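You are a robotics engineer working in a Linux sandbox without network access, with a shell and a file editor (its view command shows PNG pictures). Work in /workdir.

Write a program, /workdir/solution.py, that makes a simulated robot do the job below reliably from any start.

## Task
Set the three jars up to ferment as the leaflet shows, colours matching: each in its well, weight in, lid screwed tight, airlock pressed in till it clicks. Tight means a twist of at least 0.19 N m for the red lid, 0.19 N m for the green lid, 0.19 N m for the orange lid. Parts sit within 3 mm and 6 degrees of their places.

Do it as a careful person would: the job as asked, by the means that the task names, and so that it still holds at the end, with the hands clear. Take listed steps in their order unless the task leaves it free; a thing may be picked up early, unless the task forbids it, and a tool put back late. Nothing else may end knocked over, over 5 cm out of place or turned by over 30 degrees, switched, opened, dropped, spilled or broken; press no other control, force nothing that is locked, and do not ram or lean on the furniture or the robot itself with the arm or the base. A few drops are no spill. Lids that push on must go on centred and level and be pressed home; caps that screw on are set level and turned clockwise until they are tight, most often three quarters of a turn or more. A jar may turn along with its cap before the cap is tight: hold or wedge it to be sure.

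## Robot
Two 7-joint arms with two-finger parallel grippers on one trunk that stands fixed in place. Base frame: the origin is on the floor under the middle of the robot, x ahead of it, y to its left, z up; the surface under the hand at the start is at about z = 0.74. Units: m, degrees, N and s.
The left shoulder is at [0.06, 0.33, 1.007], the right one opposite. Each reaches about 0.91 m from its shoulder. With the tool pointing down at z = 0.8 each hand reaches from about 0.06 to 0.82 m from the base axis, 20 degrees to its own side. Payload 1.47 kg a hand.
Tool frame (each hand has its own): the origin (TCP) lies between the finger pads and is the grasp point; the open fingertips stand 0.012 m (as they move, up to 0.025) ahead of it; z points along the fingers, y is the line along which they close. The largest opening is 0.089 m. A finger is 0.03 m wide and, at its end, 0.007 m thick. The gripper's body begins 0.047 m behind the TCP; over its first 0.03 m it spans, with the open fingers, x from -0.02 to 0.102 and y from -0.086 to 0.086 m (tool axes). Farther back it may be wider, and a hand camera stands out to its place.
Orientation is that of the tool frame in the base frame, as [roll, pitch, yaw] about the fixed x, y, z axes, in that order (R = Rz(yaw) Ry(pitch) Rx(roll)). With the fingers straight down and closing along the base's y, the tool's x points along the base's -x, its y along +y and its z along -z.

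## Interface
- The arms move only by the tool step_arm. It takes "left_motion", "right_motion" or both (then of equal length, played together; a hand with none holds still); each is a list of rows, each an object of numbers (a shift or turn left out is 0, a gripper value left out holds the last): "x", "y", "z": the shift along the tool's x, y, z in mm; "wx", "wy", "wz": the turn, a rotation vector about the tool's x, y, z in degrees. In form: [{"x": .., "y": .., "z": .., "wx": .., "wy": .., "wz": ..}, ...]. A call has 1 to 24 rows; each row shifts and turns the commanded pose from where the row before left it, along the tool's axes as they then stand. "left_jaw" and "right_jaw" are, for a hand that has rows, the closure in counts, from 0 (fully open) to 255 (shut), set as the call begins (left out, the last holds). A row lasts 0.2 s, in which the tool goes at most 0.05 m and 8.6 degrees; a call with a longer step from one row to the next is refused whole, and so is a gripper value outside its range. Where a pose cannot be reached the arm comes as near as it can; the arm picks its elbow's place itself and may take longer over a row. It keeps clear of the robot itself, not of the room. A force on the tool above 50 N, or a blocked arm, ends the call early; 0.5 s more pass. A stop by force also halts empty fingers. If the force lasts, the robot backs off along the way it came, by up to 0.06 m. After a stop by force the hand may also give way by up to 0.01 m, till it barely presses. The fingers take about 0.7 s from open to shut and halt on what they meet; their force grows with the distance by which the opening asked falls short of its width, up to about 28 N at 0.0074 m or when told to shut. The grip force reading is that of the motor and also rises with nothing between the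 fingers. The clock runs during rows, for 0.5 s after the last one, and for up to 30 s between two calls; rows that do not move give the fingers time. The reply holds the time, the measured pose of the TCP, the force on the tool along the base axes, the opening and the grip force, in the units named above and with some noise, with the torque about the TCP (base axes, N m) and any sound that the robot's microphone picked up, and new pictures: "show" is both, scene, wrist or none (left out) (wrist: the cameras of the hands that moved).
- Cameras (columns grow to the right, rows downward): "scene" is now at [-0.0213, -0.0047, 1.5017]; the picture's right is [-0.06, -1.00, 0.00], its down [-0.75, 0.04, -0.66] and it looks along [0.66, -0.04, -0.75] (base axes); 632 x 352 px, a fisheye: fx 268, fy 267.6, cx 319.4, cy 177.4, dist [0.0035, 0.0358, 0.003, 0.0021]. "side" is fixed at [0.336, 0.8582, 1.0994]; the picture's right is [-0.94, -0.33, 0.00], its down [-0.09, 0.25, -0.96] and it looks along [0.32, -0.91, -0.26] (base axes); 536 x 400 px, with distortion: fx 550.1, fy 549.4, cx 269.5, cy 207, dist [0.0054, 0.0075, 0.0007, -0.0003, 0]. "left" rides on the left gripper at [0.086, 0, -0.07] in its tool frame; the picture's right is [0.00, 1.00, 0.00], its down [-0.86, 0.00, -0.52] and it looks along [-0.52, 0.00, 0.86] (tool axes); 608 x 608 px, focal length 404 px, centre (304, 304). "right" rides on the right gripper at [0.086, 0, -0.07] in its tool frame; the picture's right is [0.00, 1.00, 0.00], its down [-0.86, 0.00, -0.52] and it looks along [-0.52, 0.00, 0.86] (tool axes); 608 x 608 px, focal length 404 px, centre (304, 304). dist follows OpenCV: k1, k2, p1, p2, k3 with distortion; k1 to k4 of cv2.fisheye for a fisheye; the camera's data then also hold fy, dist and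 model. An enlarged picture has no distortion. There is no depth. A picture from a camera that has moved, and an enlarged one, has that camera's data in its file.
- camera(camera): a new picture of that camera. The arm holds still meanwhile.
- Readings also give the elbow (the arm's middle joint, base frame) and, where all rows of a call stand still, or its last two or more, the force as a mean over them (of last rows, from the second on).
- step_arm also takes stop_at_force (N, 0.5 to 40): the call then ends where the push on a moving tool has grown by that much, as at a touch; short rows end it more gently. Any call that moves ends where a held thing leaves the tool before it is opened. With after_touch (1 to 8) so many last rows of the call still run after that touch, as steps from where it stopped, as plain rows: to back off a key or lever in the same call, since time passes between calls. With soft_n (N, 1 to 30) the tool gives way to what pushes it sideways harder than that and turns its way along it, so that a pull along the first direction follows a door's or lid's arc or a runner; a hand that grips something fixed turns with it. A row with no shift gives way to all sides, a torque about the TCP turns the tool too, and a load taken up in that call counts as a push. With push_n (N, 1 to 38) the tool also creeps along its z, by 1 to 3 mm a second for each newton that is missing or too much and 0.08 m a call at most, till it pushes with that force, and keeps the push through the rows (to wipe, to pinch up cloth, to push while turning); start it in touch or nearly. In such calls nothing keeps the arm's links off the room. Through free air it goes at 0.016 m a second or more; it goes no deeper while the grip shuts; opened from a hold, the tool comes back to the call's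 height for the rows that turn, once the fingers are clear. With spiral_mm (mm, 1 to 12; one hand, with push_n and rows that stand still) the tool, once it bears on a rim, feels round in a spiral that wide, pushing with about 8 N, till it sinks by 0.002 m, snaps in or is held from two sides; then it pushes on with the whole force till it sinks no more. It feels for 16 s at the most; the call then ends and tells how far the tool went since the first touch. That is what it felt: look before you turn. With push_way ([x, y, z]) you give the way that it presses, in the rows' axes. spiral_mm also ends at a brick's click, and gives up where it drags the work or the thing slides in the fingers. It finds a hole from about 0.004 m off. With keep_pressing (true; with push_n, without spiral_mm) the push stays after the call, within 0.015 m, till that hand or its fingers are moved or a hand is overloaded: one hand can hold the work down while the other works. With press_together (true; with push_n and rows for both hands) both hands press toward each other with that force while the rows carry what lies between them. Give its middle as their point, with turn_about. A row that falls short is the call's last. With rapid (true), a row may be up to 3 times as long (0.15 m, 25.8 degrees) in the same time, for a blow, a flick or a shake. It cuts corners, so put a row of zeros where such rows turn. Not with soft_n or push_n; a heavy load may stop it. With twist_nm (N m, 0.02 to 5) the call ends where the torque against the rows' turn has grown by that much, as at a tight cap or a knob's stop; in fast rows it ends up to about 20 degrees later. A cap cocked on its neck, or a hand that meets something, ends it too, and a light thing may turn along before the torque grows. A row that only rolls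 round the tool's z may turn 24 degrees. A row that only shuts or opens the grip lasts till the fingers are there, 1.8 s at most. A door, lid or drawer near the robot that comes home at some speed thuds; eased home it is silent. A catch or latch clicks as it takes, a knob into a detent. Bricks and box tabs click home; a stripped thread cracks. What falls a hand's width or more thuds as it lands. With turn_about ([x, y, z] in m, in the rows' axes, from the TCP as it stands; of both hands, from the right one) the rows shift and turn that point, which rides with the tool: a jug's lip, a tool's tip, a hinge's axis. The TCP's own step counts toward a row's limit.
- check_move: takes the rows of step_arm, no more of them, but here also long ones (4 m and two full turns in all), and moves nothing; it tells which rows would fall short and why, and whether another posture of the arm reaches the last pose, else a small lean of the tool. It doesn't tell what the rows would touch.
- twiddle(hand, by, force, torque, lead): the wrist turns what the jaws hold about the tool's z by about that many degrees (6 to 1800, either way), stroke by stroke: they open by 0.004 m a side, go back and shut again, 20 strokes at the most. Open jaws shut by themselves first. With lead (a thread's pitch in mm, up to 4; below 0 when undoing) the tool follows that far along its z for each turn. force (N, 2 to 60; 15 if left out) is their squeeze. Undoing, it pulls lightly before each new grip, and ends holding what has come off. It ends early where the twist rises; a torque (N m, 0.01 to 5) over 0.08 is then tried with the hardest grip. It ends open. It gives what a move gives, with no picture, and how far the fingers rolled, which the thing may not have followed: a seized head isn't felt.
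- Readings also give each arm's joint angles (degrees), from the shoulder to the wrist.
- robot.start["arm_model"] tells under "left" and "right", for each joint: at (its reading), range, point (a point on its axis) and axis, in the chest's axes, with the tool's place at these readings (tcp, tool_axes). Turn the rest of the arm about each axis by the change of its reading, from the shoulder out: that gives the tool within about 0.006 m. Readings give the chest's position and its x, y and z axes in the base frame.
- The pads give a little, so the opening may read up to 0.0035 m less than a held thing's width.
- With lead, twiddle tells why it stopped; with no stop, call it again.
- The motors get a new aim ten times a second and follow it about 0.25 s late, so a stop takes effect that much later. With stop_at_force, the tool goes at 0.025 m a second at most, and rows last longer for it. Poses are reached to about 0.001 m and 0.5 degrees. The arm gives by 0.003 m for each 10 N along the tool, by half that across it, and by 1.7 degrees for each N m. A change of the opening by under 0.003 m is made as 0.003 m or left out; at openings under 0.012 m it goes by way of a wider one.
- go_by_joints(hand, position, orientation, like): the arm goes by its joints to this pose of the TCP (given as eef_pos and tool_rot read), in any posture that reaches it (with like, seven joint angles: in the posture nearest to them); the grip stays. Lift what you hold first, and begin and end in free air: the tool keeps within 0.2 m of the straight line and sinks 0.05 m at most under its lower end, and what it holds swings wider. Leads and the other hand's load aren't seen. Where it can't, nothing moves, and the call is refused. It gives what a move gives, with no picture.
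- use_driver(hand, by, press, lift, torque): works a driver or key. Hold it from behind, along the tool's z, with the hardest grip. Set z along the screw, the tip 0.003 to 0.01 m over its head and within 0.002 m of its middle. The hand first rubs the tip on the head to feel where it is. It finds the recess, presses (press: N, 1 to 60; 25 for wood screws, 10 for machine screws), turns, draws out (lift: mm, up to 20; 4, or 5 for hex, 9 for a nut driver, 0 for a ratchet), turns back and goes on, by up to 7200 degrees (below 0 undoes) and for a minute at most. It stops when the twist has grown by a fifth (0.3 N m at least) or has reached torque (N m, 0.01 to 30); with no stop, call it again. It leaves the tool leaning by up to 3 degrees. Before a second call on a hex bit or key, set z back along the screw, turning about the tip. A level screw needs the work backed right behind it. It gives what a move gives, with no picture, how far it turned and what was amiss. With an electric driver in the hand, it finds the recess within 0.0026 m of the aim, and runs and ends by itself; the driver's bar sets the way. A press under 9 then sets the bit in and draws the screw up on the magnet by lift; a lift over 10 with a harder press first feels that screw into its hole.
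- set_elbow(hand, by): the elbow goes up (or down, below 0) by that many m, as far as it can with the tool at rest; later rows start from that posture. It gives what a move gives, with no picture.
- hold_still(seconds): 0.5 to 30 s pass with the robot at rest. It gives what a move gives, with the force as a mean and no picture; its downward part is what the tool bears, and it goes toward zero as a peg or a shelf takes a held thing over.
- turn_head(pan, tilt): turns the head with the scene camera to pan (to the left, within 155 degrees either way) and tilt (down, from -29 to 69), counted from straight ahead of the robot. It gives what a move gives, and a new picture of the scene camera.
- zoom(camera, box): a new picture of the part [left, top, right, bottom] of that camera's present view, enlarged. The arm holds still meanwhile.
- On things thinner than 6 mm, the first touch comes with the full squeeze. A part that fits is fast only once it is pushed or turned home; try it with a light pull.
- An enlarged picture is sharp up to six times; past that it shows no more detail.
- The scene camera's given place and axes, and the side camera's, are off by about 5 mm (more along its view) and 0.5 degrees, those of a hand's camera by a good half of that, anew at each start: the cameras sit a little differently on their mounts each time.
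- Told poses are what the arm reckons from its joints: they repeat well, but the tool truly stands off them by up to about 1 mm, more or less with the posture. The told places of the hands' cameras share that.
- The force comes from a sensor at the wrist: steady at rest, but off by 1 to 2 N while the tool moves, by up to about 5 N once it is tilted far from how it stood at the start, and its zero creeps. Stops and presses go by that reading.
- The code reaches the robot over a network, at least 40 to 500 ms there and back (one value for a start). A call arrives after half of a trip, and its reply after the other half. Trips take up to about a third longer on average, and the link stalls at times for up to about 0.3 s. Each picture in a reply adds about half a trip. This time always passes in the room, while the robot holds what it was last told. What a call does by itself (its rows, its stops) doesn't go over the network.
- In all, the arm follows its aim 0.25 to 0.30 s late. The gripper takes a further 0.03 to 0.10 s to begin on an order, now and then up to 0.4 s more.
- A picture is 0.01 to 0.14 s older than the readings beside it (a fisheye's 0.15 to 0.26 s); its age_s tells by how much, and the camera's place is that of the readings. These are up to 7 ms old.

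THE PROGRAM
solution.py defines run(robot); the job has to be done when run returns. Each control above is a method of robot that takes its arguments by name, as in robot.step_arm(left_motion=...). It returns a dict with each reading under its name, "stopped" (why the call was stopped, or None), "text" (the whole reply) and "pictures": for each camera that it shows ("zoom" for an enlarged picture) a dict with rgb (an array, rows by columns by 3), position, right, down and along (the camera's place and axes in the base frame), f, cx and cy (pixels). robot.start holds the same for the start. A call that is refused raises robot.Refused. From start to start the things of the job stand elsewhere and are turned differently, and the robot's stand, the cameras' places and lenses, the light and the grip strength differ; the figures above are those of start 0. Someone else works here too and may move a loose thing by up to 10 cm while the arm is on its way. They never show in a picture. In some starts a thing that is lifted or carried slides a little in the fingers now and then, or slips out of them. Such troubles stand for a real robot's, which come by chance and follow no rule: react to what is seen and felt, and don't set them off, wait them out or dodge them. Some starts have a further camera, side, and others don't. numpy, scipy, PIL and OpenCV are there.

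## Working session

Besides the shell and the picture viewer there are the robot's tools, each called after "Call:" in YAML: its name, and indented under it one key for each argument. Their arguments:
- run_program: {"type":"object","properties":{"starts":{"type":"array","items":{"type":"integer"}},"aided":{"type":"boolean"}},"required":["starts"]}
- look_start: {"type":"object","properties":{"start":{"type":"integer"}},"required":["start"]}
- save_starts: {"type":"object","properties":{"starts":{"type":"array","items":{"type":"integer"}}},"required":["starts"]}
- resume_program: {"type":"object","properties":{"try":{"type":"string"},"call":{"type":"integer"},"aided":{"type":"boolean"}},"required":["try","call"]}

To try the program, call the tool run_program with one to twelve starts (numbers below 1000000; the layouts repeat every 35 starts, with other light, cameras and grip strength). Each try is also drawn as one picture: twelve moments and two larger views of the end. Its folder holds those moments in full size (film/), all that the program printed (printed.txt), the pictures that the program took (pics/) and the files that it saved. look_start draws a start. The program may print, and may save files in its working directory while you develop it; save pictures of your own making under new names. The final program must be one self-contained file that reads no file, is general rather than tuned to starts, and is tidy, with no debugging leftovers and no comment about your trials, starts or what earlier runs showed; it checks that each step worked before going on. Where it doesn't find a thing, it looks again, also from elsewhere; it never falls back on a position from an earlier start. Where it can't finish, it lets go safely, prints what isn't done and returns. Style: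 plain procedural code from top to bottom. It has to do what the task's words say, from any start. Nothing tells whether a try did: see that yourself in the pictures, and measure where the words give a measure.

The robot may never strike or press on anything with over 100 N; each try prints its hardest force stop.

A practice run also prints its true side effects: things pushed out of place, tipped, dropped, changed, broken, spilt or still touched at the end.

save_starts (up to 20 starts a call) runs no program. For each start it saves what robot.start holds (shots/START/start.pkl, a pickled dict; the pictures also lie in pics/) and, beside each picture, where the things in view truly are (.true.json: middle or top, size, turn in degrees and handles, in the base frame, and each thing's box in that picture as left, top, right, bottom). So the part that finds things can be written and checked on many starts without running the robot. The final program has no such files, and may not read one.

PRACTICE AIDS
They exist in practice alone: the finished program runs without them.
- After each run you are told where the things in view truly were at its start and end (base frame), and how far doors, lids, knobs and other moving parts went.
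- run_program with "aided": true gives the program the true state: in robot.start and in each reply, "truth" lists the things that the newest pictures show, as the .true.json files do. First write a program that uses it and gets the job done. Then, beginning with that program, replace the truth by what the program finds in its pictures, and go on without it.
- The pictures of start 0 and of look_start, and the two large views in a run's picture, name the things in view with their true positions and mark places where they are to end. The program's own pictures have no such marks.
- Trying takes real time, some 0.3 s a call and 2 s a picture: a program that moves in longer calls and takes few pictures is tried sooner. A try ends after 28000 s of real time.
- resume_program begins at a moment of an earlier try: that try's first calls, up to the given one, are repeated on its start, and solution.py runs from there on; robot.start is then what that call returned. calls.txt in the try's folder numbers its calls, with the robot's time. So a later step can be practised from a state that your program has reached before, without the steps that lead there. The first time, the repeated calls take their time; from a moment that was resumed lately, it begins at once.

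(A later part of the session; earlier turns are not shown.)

```bash
cd /workdir/dev; wc -l p*.py; cat p4_handling.py
```

```text
  244 p1_motion.py
  311 p2_vision.py
  245 p3_finding.py
  370 p4_handling.py
  279 p5_steps.py
   22 pic.py
   36 prof.py
 1507 total


# -------------------------------------------------------------------------------------- handling

# How a part is taken, standing and fallen: the point of the tool that goes onto its axis, that
# point's height above its foot, its width there, and the opening on the way in.
STANDING = {
    "jar": (TCP, 0.078, 0.0625, FULL_GAP),
    "weight": (fingertip(KNOB_WIDTH), 0.0165, KNOB_WIDTH, 0.036),
    "lid": (fingertip(0.060) - [0.006, 0.0, 0.0], 0.0, 0.060, 0.080),
    "airlock": (TCP, 0.073, 0.0325, 0.055),
}
BY_ITS_BODY, BY_ITS_CAP = (TCP, 0.055, 0.028, 0.044), (TCP, 0.080, 0.0325, 0.046)
BY_ITS_NECK = (fingertip(0.016) - [0.0, 0.0, 0.008], 0.016, 0.016, 0.028)
BY_ITS_ENDS = (TCP + [0.0, 0.0, 0.003], AIRLOCK_HEIGHT / 2, AIRLOCK_HEIGHT, FULL_GAP)
FALLEN = {
    "jar": [(TCP, 0.060, 0.0625, FULL_GAP)],
    "weight": [(TCP, 0.010, 0.041, 0.062)],
    "lid": [(TCP, 0.012, 0.060, 0.080)],
    "airlock": [BY_ITS_BODY, BY_ITS_CAP, BY_ITS_NECK, BY_ITS_ENDS],
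}
# The leans between which the camera and the wrist stay off the table when the fingers are at it.
LEAST_LEAN, MOST_LEAN = -30, 60
# How the hand stands when it places a part: the TCP's height above the jar, the heading off the
# bearing, the least lean, and how much more lean than is needed will still do.
PLACING = {"jar": (0.90, 0, 15, 30), "weight": (0.912, 0, 0, 3), "lid": (0.907, 45, 0, 15), "airlock": (0.965, 0, 20, 55)}
# How far a part may come to hang lower when it slides or swivels in the fingers: it is carried that much over things.
SAG = {"jar": 0.03, "weight": 0.014, "lid": 0.024, "airlock": 0.014}
# Steps ahead and to the side by which a part feels for its seat.
FEELERS = ((0, 0), (1, 0), (-1, 0), (0, 1), (0, -1), (2, 0), (-2, 0), (1, 1), (-1, -1), (1, -1), (-1, 1))


def worker(thing):
    """The hand that places this part."""
    if thing["kind"] == "weight":
        return min(SIDE, key=lambda hand: apart(SHOULDER[hand], well_of(thing)))
    return "left" if thing["kind"] == "jar" else "right"


def needed_lean(thing):
    z, off_heading, least, _ = PLACING[thing["kind"]]
    return max(least, least_lean(worker(thing), at(well_of(thing), z), off_heading, 0.638))


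def obstacles(but):
    """Upright cylinders that hold everything but this thing, as rows of x, y, radius and top."""
    first, centre, last = (state["wells"][colour]["foot"] for colour in COLOURS)
    along = (last - first) / np.linalg.norm(last - first)
    board = [(s, 0.0, 0.056) for s in np.linspace(-0.115, 0.115, 11)] + list(itertools.product((-0.149, 0.149), (-0.034, 0.034), [0.024]))
    discs = state["fixtures"] + [(*(centre + s * along + t * np.cross(along, UP))[:2], radius, centre[2]) for s, t, radius in board]
    for thing in known(but):
        for radius, height in rings(thing):
            x, y, z = thing["foot"] + height * thing["axis"]
            discs.append((x, y, radius, z + radius * math.hypot(*thing["axis"][:2])))
    return np.array(discs)


def fingers(gap):
    """Points on the fingers, in the tool frame."""
    levels = ((fingertip(gap)[2], 0.007), (0.0, 0.015), (-0.025, 0.03))
    return np.array([(x, side * (gap / 2 + out), z) for z, thickness in levels for x in (-0.015, 0.015)
                     for side in (-1, 1) for out in (0.0, thickness)])


def whole_hand(gap):
    """Points on the fingers, the gripper's body, its camera and the wrist, in the tool frame."""
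    body = itertools.product((-0.02, 0.02), np.linspace(-0.086, 0.086, 9), (-0.047, -0.077))
    camera = itertools.product(np.linspace(0.04, 0.102, 4), (-0.025, 0.0, 0.025), (-0.047, -0.09))
    wrist = itertools.product((-0.05, 0.0), (-0.05, 0.0, 0.05), np.linspace(-0.11, -0.29, 7))
    return np.concatenate([fingers(gap), [*body, *camera, *wrist]])


def clearance(points, discs):
    beside = np.linalg.norm(points[:, None, :2] - discs[:, :2], axis=2) - discs[:, 2]
    return np.maximum(beside, points[:, None, 2] - discs[:, 3]).min()


def best_grip(thing):
    """The grip with room around it that is fit to place the part, or else to put it down better; None if there is none."""
    kind, standing = thing["kind"], thing["axis"][2] > 0.7
    holds = [STANDING[kind]] if standing else FALLEN[kind]
    lowest, need, hover = hull(thing)[:, 2].min(), needed_lean(thing), ceiling()
    discs = obstacles(thing)
    discs = discs[discs[:, 3] > lowest + 0.003]
    toward = math.degrees(math.atan2(thing["axis"][1], thing["axis"][0]))
    leans = need + np.arange(0, 36, 5) if standing else np.arange(LEAST_LEAN, MOST_LEAN + 1, 10)
    grips = []
    for hold, hand, turn, lean in itertools.product(holds, SIDE, range(0, 360, 15), leans):
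        point, height, width, opening = hold
        off_heading = wrap(toward + turn - bearing(hand, middle(thing)))
        heading = bearing(hand, middle(thing)) + off_heading
        axes = attitude(heading, lean)
        tcp = thing["foot"] + height * thing["axis"] - axes @ point
        tcp[2] = max(tcp[2], lowest + 0.003 - (fingers(width) @ axes[2]).min())
        askew = abs(math.degrees(math.asin(min(1.0, abs(thing["axis"] @ axes[:, 1])))) - 90 * (hold is BY_ITS_ENDS))
        if abs(off_heading) > 155 or askew > 16 or not in_reach(hand, at(tcp, hover), heading, lean, 0.638):
            continue
        spare = righting_lean(thing["axis"] @ axes) - need
        direct = hand == worker(thing) and -4 < spare <= PLACING[kind][3] and (standing or hold is BY_ITS_BODY)
        room = clearance(tcp + whole_hand(opening) @ axes.T, discs)
        cost = 100 * (not direct) + abs(off_heading) / 10 + 3 * askew + np.interp(room, (-0.1, 0.0, 0.002, 0.02), (2500, 300, 90, 0))
        if kind == "airlock" and not direct:
            cost += abs(lean) / 3 + 40 * (hold is BY_ITS_ENDS)
        else:
            cost += abs(spare) / 3 + 60 * (spare + need < -20)
        cost += 60 * sum(old["height"] == height and abs(wrap(old["heading"] - heading)) < 20 for old in thing["tried"])
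        grips.append({"hand": hand, "tcp": tcp, "heading": heading, "lean": float(lean), "height": height, "width": width,
                      "opening": opening, "direct": direct, "room": room, "cost": cost})
    return min(grips, key=lambda grip: grip["cost"], default=None)


def taker(thing):
    grip = best_grip(thing)
    return grip["hand"] if grip else min(SIDE, key=lambda hand: apart(SHOULDER[hand], thing["foot"]))


def in_hand(hand, pose, share):
    """A gripped thing's foot and axis in the tool frame. The fingers centre and align it: only a share of its side offset counts."""
    position, axes = measured(hand)
    height, (x, y, z) = pose["grip"]["height"], pose["axis"] @ axes
    axis = np.array([x, round(y), z]) / math.hypot(x, round(y), z)
    return (pose["foot"] + height * pose["axis"] - position) @ axes * [1, share, 1] - height * axis, axis


def pick(thing, grip):
    """Closes the hand on the thing, after a last look from just above it."""
    hand, above = grip["hand"], min(ceiling(), hull(thing)[:, 2].max() + 0.04)
    thing["tried"].append(grip)
    go_over(hand, at(grip["tcp"], ceiling()), grip["heading"], grip["lean"], gap=grip["opening"])
    if lower(hand, above, TCP, 6, step=0.01) > above + 0.003:
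        raise Trouble("something is in the hand's way")
    picture = photograph(hand)
    pose = search([picture], [thing], grid(0.03, 0.001))
    if pose["score"] < 0.3 or apart(pose["foot"], thing["foot"]) > 0.006:
        raise Trouble("it is no longer there")
    pose = fit([picture], pose)
    sound = pose["support"] > LIKELY and abs(pose["foot"][2] - thing["foot"][2]) < 0.008
    pose = levelled(picture, pose, thing["foot"][2]) if sound else thing
    tcp = grip["tcp"] + pose["foot"] - thing["foot"]
    thing["foot"] = pose["foot"]
    move(hand, at(tcp, above))
    if lower(hand, tcp[2], TCP, 6) > tcp[2] + 0.003:
        raise Trouble("the fingers met something")
    if abs(set_gap(hand, 0.0) - grip["width"]) > 0.005:
        thing["missed"].append(middle(thing))
        raise Trouble("the fingers did not close on it")
    thing.update(grip=grip, tried=[], merit=LIKELY)
    thing["held"] = in_hand(hand, thing, 0.0)
    state["held"] = thing


def as_held(hand, thing):
    """The held thing in the base frame."""
    position, axes = measured(hand)
    return dict(thing, foot=position + axes @ thing["held"][0], axis=axes @ thing["held"][1])


def still_held(hand, thing):
    return reading(hand, "finger_gap") > thing["grip"]["width"] - 0.007


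def inspect(hand, thing):
    """Looks whether the held thing has slid or swivelled between the pads. Gives its foot in the tool frame and the lean that rights it."""
    picture = photograph(hand)
    if not still_held(hand, thing):
        raise Trouble("it slipped out of the fingers")
    pivot, expected = measured(hand)[1][:, 1], as_held(hand, thing)
    places, shifts = middle(expected) + grid(0.024, 0.003, picture["along"][None]), grid(0.026, 0.001, picture["down"][None])
    guesses, found = [(expected, []), (expected, [pivot])], []
    for angle in range(-36, 37, 12):
        axis = Rotation.from_rotvec(angle * pivot, degrees=True).apply(expected["axis"])
        guess = search([picture], [posed(expected, place, axis) for place in places], shifts)
        guesses += [(guess, [pivot])] if angle else [(guess, []), (guess, [pivot])]
    for guess, turns in guesses:
        pose = fit([picture], guess, turns, (8, 4, 2))
        shift = middle(pose) - middle(expected)
        slid = np.linalg.norm(shift) > 0.002 or pose["axis"] @ expected["axis"] < math.cos(math.radians(4))
        doubt = 0.04 * slid + (0.15 if thing["kind"] == "airlock" else 0.06) * len(turns) + 100 * max(abs(shift @ pivot) - 0.002, 0)
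        found.append((pose["support"] - doubt, slid, pose))
    merit, slid, pose = max(found, key=lambda entry: entry[0])
    if merit > (LIKELY if slid else thing["merit"] - 0.05):
        thing.update(held=in_hand(hand, pose, 0.5), merit=merit)
    return thing["held"][0], righting_lean(thing["held"][1])


def load_points(thing):
    """Points on the hand and on the thing that it holds, in the tool's axes and counted from the thing's foot."""
    foot, axis = thing["held"]
    return np.concatenate([whole_hand(thing["grip"]["width"]) - foot, hull(dict(thing, foot=np.zeros(3), axis=axis))])


def carry(hand, thing, goal, heading, lean):
    """Takes the held thing's foot over the goal, low over the table and round what stands on it."""
    foot, aim = thing["held"][0], state[hand]
    start, discs = place_of(hand, foot), obstacles(thing)
    attitudes = np.linspace((aim["heading"], aim["lean"]), (heading, lean), 4)
    offsets = np.concatenate([load_points(thing) @ attitude(*angles).T for angles in attitudes])
    low = TABLE + 0.05 - offsets[:, 2].min()
    needed = discs[:, 3] + SAG[thing["kind"]] - offsets[:, None, 2]
    point, disc = np.nonzero(needed > low)
    spots, radii, needed = discs[disc, :2] - offsets[point, :2], discs[disc, 2] + 0.015, needed[point, disc]

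    def safe_height(here, there):
        line = (there - here)[:2]
        share = np.clip((spots - here[:2]) @ line / (line @ line + 1e-9), 0.0, 1.0)
        return needed[np.linalg.norm(spots - here[:2] - share[:, None] * line, axis=1) < radii].max(initial=low)

    routes = []
    for via in [goal, *(np.array([x, y, 0.0]) for x in np.arange(0.46, 0.81, 0.035) for y in np.arange(-0.49, 0.5, 0.035))]:
        first = safe_height(start, via)
        second = max(first, safe_height(via, goal))
        cost = apart(start, via) * (1 + 25 * (first - low)) + apart(via, goal) * (1.05 + 25 * (second - low))
        routes.append((cost, via, first, second))
    for limit, (_, via, first, second) in itertools.product((0.640, 0.646), sorted(routes, key=lambda route: route[0])):
        stops = [[*at(place, z) - attitude(heading, lean) @ foot, heading, lean] for place, z in ((via, first), (via, second), (goal, second))]
        along = stretches(hand, [*at(start, first) - aim["axes"] @ foot, aim["heading"], aim["lean"]], *stops)
        if min(along) >= FOLDED - 0.015 and max(along) <= limit:
            break
    else:
        raise Trouble("there is no way to carry it")
    lift(hand, max(first, start[2]), foot, step=0.01)
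    foot, _ = inspect(hand, thing)
    travel(hand, at(via, first), heading, lean, first, foot, step=0.014, turn=4.0)
    if via is not goal:
        travel(hand, at(goal, second), heading, lean, second, foot, step=0.014)


def release(hand, gap, gently_to=0.0):
    """Opens the fingers and takes the hand up and clear, slowly as far as the given height."""
    thing, state["held"] = state["held"], None
    if thing:
        thing.update(as_held(hand, thing))
    set_gap(hand, gap)
    if place_of(hand)[2] < gently_to:
        lift(hand, gently_to, step=0.003)
    top = at(place_of(hand), max(ceiling(), place_of(hand)[2]))
    move(hand, drawn_in(hand, top, state[hand]["heading"], state[hand]["lean"], 0.644), step=0.02)


def free_spot(hand, thing, lean, off_heading):
    """The roomiest spot for the held thing's foot that both this hand and the thing's worker reach, or None."""
    discs, points, here, spots = obstacles(thing), load_points(thing), place_of(hand, thing["held"][0]), []
    for x, y in itertools.product(np.arange(0.46, 0.63, 0.02), np.arange(-0.4, 0.41, 0.02)):
        heading, hover = bearing(hand, (x, y)) + off_heading, np.array([x, y, ceiling()])
        if in_reach(hand, hover, heading, lean, 0.62) and in_reach(worker(thing), hover, bearing(worker(thing), hover), 0.0, 0.62):
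            offsets = points @ attitude(heading, lean).T
            spot = np.array([x, y, TABLE - offsets[:, 2].min()])
            spots.append((min(clearance(spot + offsets, discs[discs[:, 3] > TABLE]), 0.05) - 0.03 * apart(spot, here), spot))
    room, spot = max(spots, key=lambda entry: entry[0], default=(0.0, None))
    return spot if room > 0 else None


def put_down(hand, thing):
    """Puts the held thing on a free spot, as nearly upright as the hand can turn it and facing so that it is easily taken."""
    righting = righting_lean(thing["held"][1])
    lean = min(righting, MOST_LEAN) if righting > -20 and thing["kind"] != "airlock" else thing["grip"]["lean"]
    if {"jar": 20, "lid": 60}.get(thing["kind"], 90) < righting - lean < 90:
        # It would topple from that slant, so it is laid on its side, to be taken anew.
        lean = righting - 90.5
    options = []
    for off_heading in (0, 45, -45, 90, -90, 135, -135):
        spot = free_spot(hand, thing, lean, off_heading)
        if spot is not None:
            heading = bearing(hand, spot) + off_heading
            grip = best_grip(dict(thing, foot=spot, axis=attitude(heading, lean) @ thing["held"][1]))
            options.append((abs(off_heading) / 6 + (grip["cost"] if grip else 1000), spot, heading))
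    if not options:
        raise Trouble("there is no free spot for it")
    _, spot, heading = min(options, key=lambda option: option[0])
    carry(hand, thing, spot, heading, lean)
    lower(hand, spot[2] - 0.004, thing["held"][0], 3)
    release(hand, thing["grip"]["opening"])


def drag_clear(thing):
    """Draws a thing that lies too close to others into the open, with the shut fingertips pressing on its top."""
    points, discs, hover = hull(thing), obstacles(thing), ceiling()
    discs = discs[discs[:, 3] > points[:, 2].min() + 0.003]
    top = points[points[:, 2] > points[:, 2].max() - 0.003].mean(0)
    pulls, ways = [], []
    for heading in range(0, 360, 15):
        path = np.arange(0.01, 0.125, 0.01)[:, None] * way(heading)
        rooms = np.minimum([clearance(points + pull, discs) for pull in path], 0.04)
        pulls.append((rooms.mean() + 3 * rooms.min() - 0.1 * apart(top + path[-1], (0.55, 0.0)), path[max(rooms.argmax(), 3)]))
    pull = max(pulls, key=lambda entry: entry[0])[1]
    for hand, off_heading, lean in itertools.product(SIDE, range(-150, 151, 15), (0, 15, 30, 45)):
        heading, corner = bearing(hand, top) + off_heading, fingertip(0.0) - [0.015 * (lean > 0), 0.0, 0.0]
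        axes = attitude(heading, lean)
        if all(in_reach(hand, at(place - axes @ corner, hover), heading, lean, 0.638) for place in (top, top + pull)):
            room = min(clearance(top + share * pull + (whole_hand(0.0) - corner) @ axes.T, discs) for share in (0.0, 0.5, 1.0))
            ways.append((min(room, 0.01) - 1e-4 * lean - 2e-5 * abs(off_heading), hand, heading, lean, corner))
    if not ways:
        raise Trouble("it is out of reach")
    _, hand, heading, lean, corner = max(ways, key=lambda entry: entry[0])
    thing.update(tried=[], drags=thing["drags"] + 1)
    go_over(hand, at(top - attitude(heading, lean) @ corner, hover), heading, lean, gap=0.0)
    zero, z = load(hand), lower(hand, top[2] - 0.008, corner, 3)
    if z > top[2] + 0.008:
        raise Trouble("the fingers met something")
    for place in np.linspace(top, top + pull, round(np.linalg.norm(pull) / 0.005)):
        force = (load(hand) - zero)[:3]
        if np.linalg.norm(force[:2]) > 10:
            break
        z += GIVE[2] * (force[2] - 4)
        move(hand, at(place, z), point=corner, step=0.003, free=False)
    thing["foot"] = thing["foot"] + at(place_of(hand, corner) - top, 0.0) / 2
    release(hand, 0.0)


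def fetch(thing, there=False):
    """Gets the thing into its worker's hand, by way of the table where it needs a new grip. There: it was just seen."""
    for _ in range(4):
        if not there:
            find(thing)
        grip, there = best_grip(thing), False
        if not grip:
            raise Trouble("it is out of reach")
        loose = hull(thing)[:, 2].min() < TABLE + BOARD_TOP + 0.01 and (thing["kind"] in ("weight", "lid") or thing["axis"][2] < 0.5)
        if loose and (grip["room"] < -0.002 * thing["drags"] or len(thing["tried"]) >= 2):
            drag_clear(thing)
            continue
        pick(thing, grip)
        if grip["direct"]:
            return grip["hand"]
        put_down(grip["hand"], thing)
    raise Trouble("there is no good grip on it")


def seat(hand, thing, place, above, home, spacing, push=0.0):
    """Lowers the held thing into its place, with a push of so many N, and feels round where it stops short of home."""
    heading, least = bearing(hand, place) + PLACING[thing["kind"]][1], needed_lean(thing)
    carry(hand, thing, place, heading, max(righting_lean(thing["held"][1]), least))
    if abs(reading(hand, "joint angles")[0]) > 150:
        raise Trouble("the shoulder is too near the end of its range")
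    for number, (ahead, aside) in enumerate(FEELERS):
        if number in (0, 1, 5):
            foot, lean = inspect(hand, thing)
            if not -8 < lean - least < PLACING[thing["kind"]][3] + 6:
                raise Trouble("it has swivelled in the fingers")
        spot = place + spacing * (ahead * way(heading) + aside * way(heading + 90))
        move(hand, at(spot, max(above, place_of(hand, foot)[2])), lean=max(lean, least - 3), point=foot)
        zero = load(hand)
        depth = lower(hand, home[0], foot, 3, step=0.003) - home[0]
        if push and depth > 0.001:
            press(hand, zero, push, depth + 0.003)
        if place_of(hand, foot)[2] < home[1]:
            return foot
        lift(hand, max(above, place_of(hand, foot)[2] + 0.005), foot, step=0.01)
    raise Trouble("it does not go into its place")


def recover():
    """Puts down what the working hand still holds, and takes the hand clear."""
    hand, thing = state["hand"], state["held"]
    if thing and set_gap(hand, 0.0) and still_held(hand, thing):
        try:
            put_down(hand, thing)
        except Trouble as trouble:
            print(f"It could not be put on a free spot: {trouble}.")
    thing = state["held"]
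    if thing and still_held(hand, thing):
        lower(hand, TABLE, thing["held"][0], 3)
    elif thing:
        thing.update(foot=at(place_of(hand), TABLE), axis=UP)
        state["held"] = None
    squeezing = reading(hand, "grip_force") > 5
    try:
        release(hand, min(FULL_GAP, float(reading(hand, "finger_gap")) + 0.005 * squeezing))
    except Trouble:
        unlock(hand)
```

```bash
cd /workdir/dev; cat p5_steps.py
```

```text
# ------------------------------------------------------------------------------------- the steps

# Each step is a look, which tells whether the part is as it should be, and the work that gets it there.
ATTEMPTS = 14
# The twist that a lid is given, well over the 0.19 N m that it needs, and the push that keeps its jar from turning along.
TWIST, HOLD_DOWN = 0.27, 20.0
# How far the hand aims below a lid that it turns or lets go of: the push keeps the jar from rocking and jolting its weight.
STEADYING = 0.0045 * UP
# The opening that frees a weight's knob and still fits into a jar's mouth.
MOUTH_GAP = 0.0168
LID_DOWN = RIM - 0.012


def jar_of(thing):
    return state["things"]["jar", thing["colour"]]


def sight_jar(picture, jar):
    """Tells whether the open jar stands in its well, and notes just where."""
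    mouth = refind(picture, dict(jar, kind="mouth", foot=at(well_of(jar), TABLE + WELL_FLOOR), axis=UP), 0.02)
    if mouth["score"] < 0.35 or mouth["support"] < LIKELY or abs(mouth["foot"][2] - TABLE - WELL_FLOOR) > 0.005:
        return False
    jar.update(foot=levelled(picture, mouth, TABLE + WELL_FLOOR)["foot"], axis=UP, lost=False)
    return True


def jar_is_set(jar):
    picture = overlook(worker(jar), well_of(jar))
    if sight_jar(picture, jar):
        return True
    ring = refind(picture, state["wells"][jar["colour"]], 0.012)
    if ring["support"] > 0.8:
        state["wells"][jar["colour"]].update(levelled(picture, ring, TABLE + BOARD_TOP))
    return False


def set_jar(jar):
    hand, floor = fetch(jar), TABLE + WELL_FLOOR
    seat(hand, jar, well_of(jar), TABLE + BOARD_TOP + 0.008, (floor - 0.02, floor + 0.012), 0.003, 7.0)
    release(hand, FULL_GAP)


def weight_is_in(weight):
    jar = jar_of(weight)
    picture = overlook(worker(weight), jar["foot"])
    if not sight_jar(picture, jar):
        raise Trouble("its jar is not seen in its well")
    pose = refind(picture, dict(weight, foot=jar["foot"] + VEG_TOP * UP, axis=UP), 0.008)
    weight["there"] = pose["score"] > 0.65 and pose["support"] > LIKELY
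    if weight["there"]:
        weight.update(foot=levelled(picture, pose, jar["foot"][2] + VEG_TOP)["foot"], axis=UP, lost=False)
    return weight["there"] and apart(weight["foot"], jar["foot"]) < min(0.0013 + 0.0002 * weight["shifts"], 0.0023)


def knob_depth(lean):
    """The lowest height of the TCP at which the fingers can open inside a jar's mouth."""
    return RIM + 0.0045 + 0.015 * math.sin(math.radians(lean))


def centre_weight(hand, weight, jar):
    """Shifts a weight inside its jar: with the rim between the fingers, the back of the inner one pushes the knob."""
    off, radial, gap = weight["foot"] - jar["foot"], bearing(hand, jar["foot"]), 0.026
    turn = (math.degrees(math.atan2(off[1], off[0])) - radial) % 180 - 90
    for share, lean in itertools.product(np.linspace(1, 0, 7), range(10)):
        heading = radial + share * turn
        outward = way(heading + 90) * np.sign(off @ way(heading + 90))
        by_knob, by_wall = (jar["foot"] + (radius + gap / 2) * outward for radius in (KNOB_WIDTH / 2 + 0.007, 0.0185))
        if in_reach(hand, at(by_wall, ceiling()), heading, lean, 0.640):
            break
    tip, top = fingertip(gap), jar["foot"][2] + VEG_TOP + WEIGHT_HEIGHT
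    go_over(hand, at(by_knob - attitude(heading, lean) @ tip, ceiling()), heading, lean, gap=gap)
    if lower(hand, top + 0.004, tip, 3) > top + 0.006:
        raise Trouble("the fingers met something")
    move(hand, at(by_wall, top + 0.004), point=tip, step=0.002, free=False)
    depth = lower(hand, top - 0.004, tip, 6, step=0.002)
    if depth < top - 0.0015:
        move(hand, at(by_knob, depth), point=tip, step=0.001, free=False)
        move(hand, at((by_knob + by_wall) / 2, depth), point=tip, step=0.001, free=False)
        weight["shifts"] += 1
    release(hand, gap, RIM + 0.02)


def put_weight_in(weight):
    jar = jar_of(weight)
    if weight["there"]:
        return centre_weight(worker(weight), weight, jar)
    hand = fetch(weight)
    foot, axis = weight["held"]
    home = max(jar["foot"][2] + VEG_TOP + 0.0005, knob_depth(righting_lean(axis)) + foot @ axis)
    seat(hand, weight, jar["foot"], RIM + 0.006, (home, home + 0.005), 0.001)
    release(hand, MOUTH_GAP, RIM + 0.02)


def sight_lid(picture, lid):
    """Tells whether the lid is on its jar, and notes how it sits."""
    poses = [dict(lid, foot=at(jar_of(lid)["foot"], z), axis=UP) for z in (LID_DOWN, LID_DOWN + 0.006, RIM)]
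    pose = search([picture], poses, grid(0.025, 0.001))
    if pose["score"] < 0.55:
        return False
    lid.update(fit([picture], pose, across(UP)), lost=False)
    return lid["support"] > LIKELY


def lid_is_tight(lid):
    jar = jar_of(lid)
    picture = overlook(worker(lid), jar["foot"])
    lid["there"] = sight_lid(picture, lid)
    if not lid["there"] and not sight_jar(picture, jar):
        raise Trouble("its jar is not seen in its well")
    return lid["there"] and lid.get("twisted", False) and lid["foot"][2] < LID_DOWN + 0.003 and upright(lid)


def regrip(hand, point, place, heading):
    """Lets go of the lid and takes it anew at this heading. Gives the force and twist that are read with no load."""
    set_gap(hand, 0.074)
    move(hand, place, heading, point=point, turn=8.4)
    call("hold_still", seconds=0.8)
    zero = load(hand, point)
    if abs(set_gap(hand, 0.0) - 2 * LID_RADIUS) > 0.004:
        raise Trouble("the fingers did not close on it")
    return zero


def tighten(hand, point, place):
    """Presses the jar into its well, so that it holds, and turns the lid on in small steps. Tells whether it got tight."""
    zero = regrip(hand, point, place, bearing(hand, place) + 25)
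    move(hand, place - 0.01 * UP, point=point, step=0.003, free=False)
    twists, tight = [], False
    while not tight and len(twists) < 16:
        give = GIVE * ((load(hand, point) - zero)[:3] - HOLD_DOWN * UP)
        goal = np.clip(place_of(hand, point) + give, place - [0.008, 0.008, 0.02], place + 0.008)
        move(hand, goal, state[hand]["heading"] - 3.5, point=point, turn=2.0, free=False)
        twists.append((load(hand, point) - zero)[3])
        tight = sum(twists[-2:]) / 2 >= TWIST
    move(hand, place - STEADYING, state[hand]["heading"] + 0.5, point=point, step=0.003, free=False)
    return tight or np.median(twists[-7:]) >= TWIST - 0.03


def screw_on(hand, lid, place):
    """Turns the lid clockwise in strokes, pressing lightly, until it stops and can be tightened."""
    point, radial = STANDING["lid"][0], bearing(hand, place)
    for _ in range(12):
        regrip(hand, point, place, radial + 45)
        move(hand, place - STEADYING, point=point, step=0.002, free=False)
        if move(hand, place - STEADYING - 0.001 * UP, radial - 45, point=point, free=False, twist_nm=0.1)["stopped"]:
            move(hand, place - STEADYING, point=point, step=0.002, free=False)
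            if tighten(hand, point, place):
                lid["twisted"] = True
                return
    raise Trouble("it does not get tight")


def screw_lid_on(lid):
    hand, jar = worker(lid), jar_of(lid)
    lid["twisted"] = False
    if lid["there"] and upright(lid) and lid["foot"][2] < RIM - 0.004:
        place, lean = lid["foot"], needed_lean(lid)
        heading = bearing(hand, place) + 45
        go_over(hand, at(place - attitude(heading, lean) @ STANDING["lid"][0], ceiling()), heading, lean, gap=0.074)
        if lower(hand, LID_DOWN, STANDING["lid"][0], 6) > LID_DOWN + 0.003:
            raise Trouble("the fingers met something")
    else:
        fetch(lid, lid["there"])
        place = place_of(hand, seat(hand, lid, jar["foot"], RIM + 0.005, (LID_DOWN + 0.001, RIM - 0.0035), 0.0012))
        lid.update(as_held(hand, lid))
        state["held"] = None
    screw_on(hand, lid, at(place, LID_DOWN))
    release(hand, 0.080)


def airlock_is_home(airlock):
    lid = state["things"]["lid", airlock["colour"]]
    state["top"] = LID_DOWN + 0.012 + AIRLOCK_HEIGHT
    picture = overlook(worker(airlock), lid["foot"])
    seen = search([picture], [lid], grid(0.03, 0.001))
    hole = project(picture, seen["foot"] + LID_HEIGHT * UP + grid(0.006, 0.001))
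    airlock["there"] = sample(picture["shows"][airlock["colour"]], hole[None]).mean() > 0.45
    if airlock["there"]:
        airlock.update(foot=lid["foot"] + 0.004 * UP, axis=UP, lost=False)
    elif apart(seen["foot"], jar_of(lid)["foot"]) < 0.01 and sight_lid(picture, lid):
        lid.update(levelled(picture, lid, LID_DOWN))
    else:
        raise Trouble("its lid is not seen in its place")
    return airlock["there"] and airlock.get("clicked", False)


def press_airlock_in(airlock):
    """Puts the airlock into its grommet and presses it home; one that stands in it already gets a harder push from above."""
    hand, lid, clicks = worker(airlock), state["things"]["lid", airlock["colour"]], state["clicks"]
    if airlock["there"]:
        heading, lean = bearing(hand, lid["foot"]), least_lean(hand, at(lid["foot"], ceiling()))
        corner, cap = fingertip(0.0) - [0.015 * min(1.0, lean / 3), 0.0, 0.0], airlock["foot"] + AIRLOCK_HEIGHT * UP
        go_over(hand, at(cap - attitude(heading, lean) @ corner, ceiling()), heading, lean, gap=0.0)
        lower(hand, cap[2] - 0.008, corner, 3, step=0.002)
        most, gap = 42.0, 0.0
    else:
        fetch(airlock)
        seat(hand, airlock, lid["foot"], LID_DOWN + LID_HEIGHT + 0.005, (LID_DOWN + 0.007, LID_DOWN + 0.012), 0.003, 11.0)
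        most, gap = 22.0, airlock["grip"]["opening"]
    if state["clicks"] == clicks:
        call("hold_still", seconds=0.5)
        press(hand, load(hand), most, 0.05)
    airlock["clicked"] = state["clicks"] > clicks
    release(hand, gap)


STEPS = (
    ("jar", ("orange", "green", "red"), jar_is_set, set_jar, "is not in its well"),
    ("weight", ("red", "green", "orange"), weight_is_in, put_weight_in, "is not in its jar"),
    ("lid", ("red", "green", "orange"), lid_is_tight, screw_lid_on, "is not screwed tight"),
    ("airlock", ("red", "green", "orange"), airlock_is_home, press_airlock_in, "is not pressed in"),
)


def complete(thing, is_done, work):
    """Looks and works in turn until the part is as it should be."""
    troubled = False
    for attempt in range(ATTEMPTS + 1):
        try:
            if troubled:
                recover()
            troubled = False
            if is_done(thing):
                thing["placed"] = True
                return
            if attempt < ATTEMPTS:
                work(thing)
        except Trouble as trouble:
            print(f"The {thing['colour']} {thing['kind']}: {trouble}.")
            troubled = True
    if troubled:
        recover()
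    raise Trouble(f"the {thing['colour']} {thing['kind']} could not be placed")


def prepare(work, *given):
    """Does a piece of the preparation, and starts it anew after a trouble."""
    for _ in range(2):
        try:
            return work(*given)
        except Trouble as trouble:
            print(f"Starting this anew: {trouble}.")
            withdraw()
    return work(*given)


def withdraw():
    for hand in SIDE:
        try:
            park(hand)
        except Trouble as trouble:
            print(f"The {hand} hand could not be parked: {trouble}.")


def run(robot):
    state.update(robot=robot, reading=robot.start, hand="left", held=None, clicks=0, top=RIM + 0.008, table={}, fixtures=[])
    state["head shift"], state["mount"] = np.zeros(3), {hand: np.zeros(6) for hand in SIDE}
    state["wells"] = {colour: new_thing("well", colour) for colour in COLOURS}
    state["things"] = {(kind, colour): new_thing(kind, colour)
                       for kind in ("lid", "airlock", "weight", "jar") for colour in COLOURS[::-1]}
    try:
        for hand in ("right", "left"):
            swing_to(hand, parking(hand), bearing(hand, parking(hand)), 0.0)
        prepare(survey)
        prepare(calibrate, "right")
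        prepare(find_stand)
        prepare(calibrate, "left")
        for kind, colours, is_done, work, _ in STEPS:
            for colour in colours:
                complete(state["things"][kind, colour], is_done, work)
            withdraw()
    except Trouble as trouble:
        print(f"Stopping: {trouble}.")
        withdraw()
    left = [f"the {colour} {kind} {fault}" for kind, colours, _, _, fault in STEPS for colour in colours
            if not state["things"][kind, colour]["placed"]]
    print("Not done: " + "; ".join(left) + "." if left else "All three jars are set up.")
```

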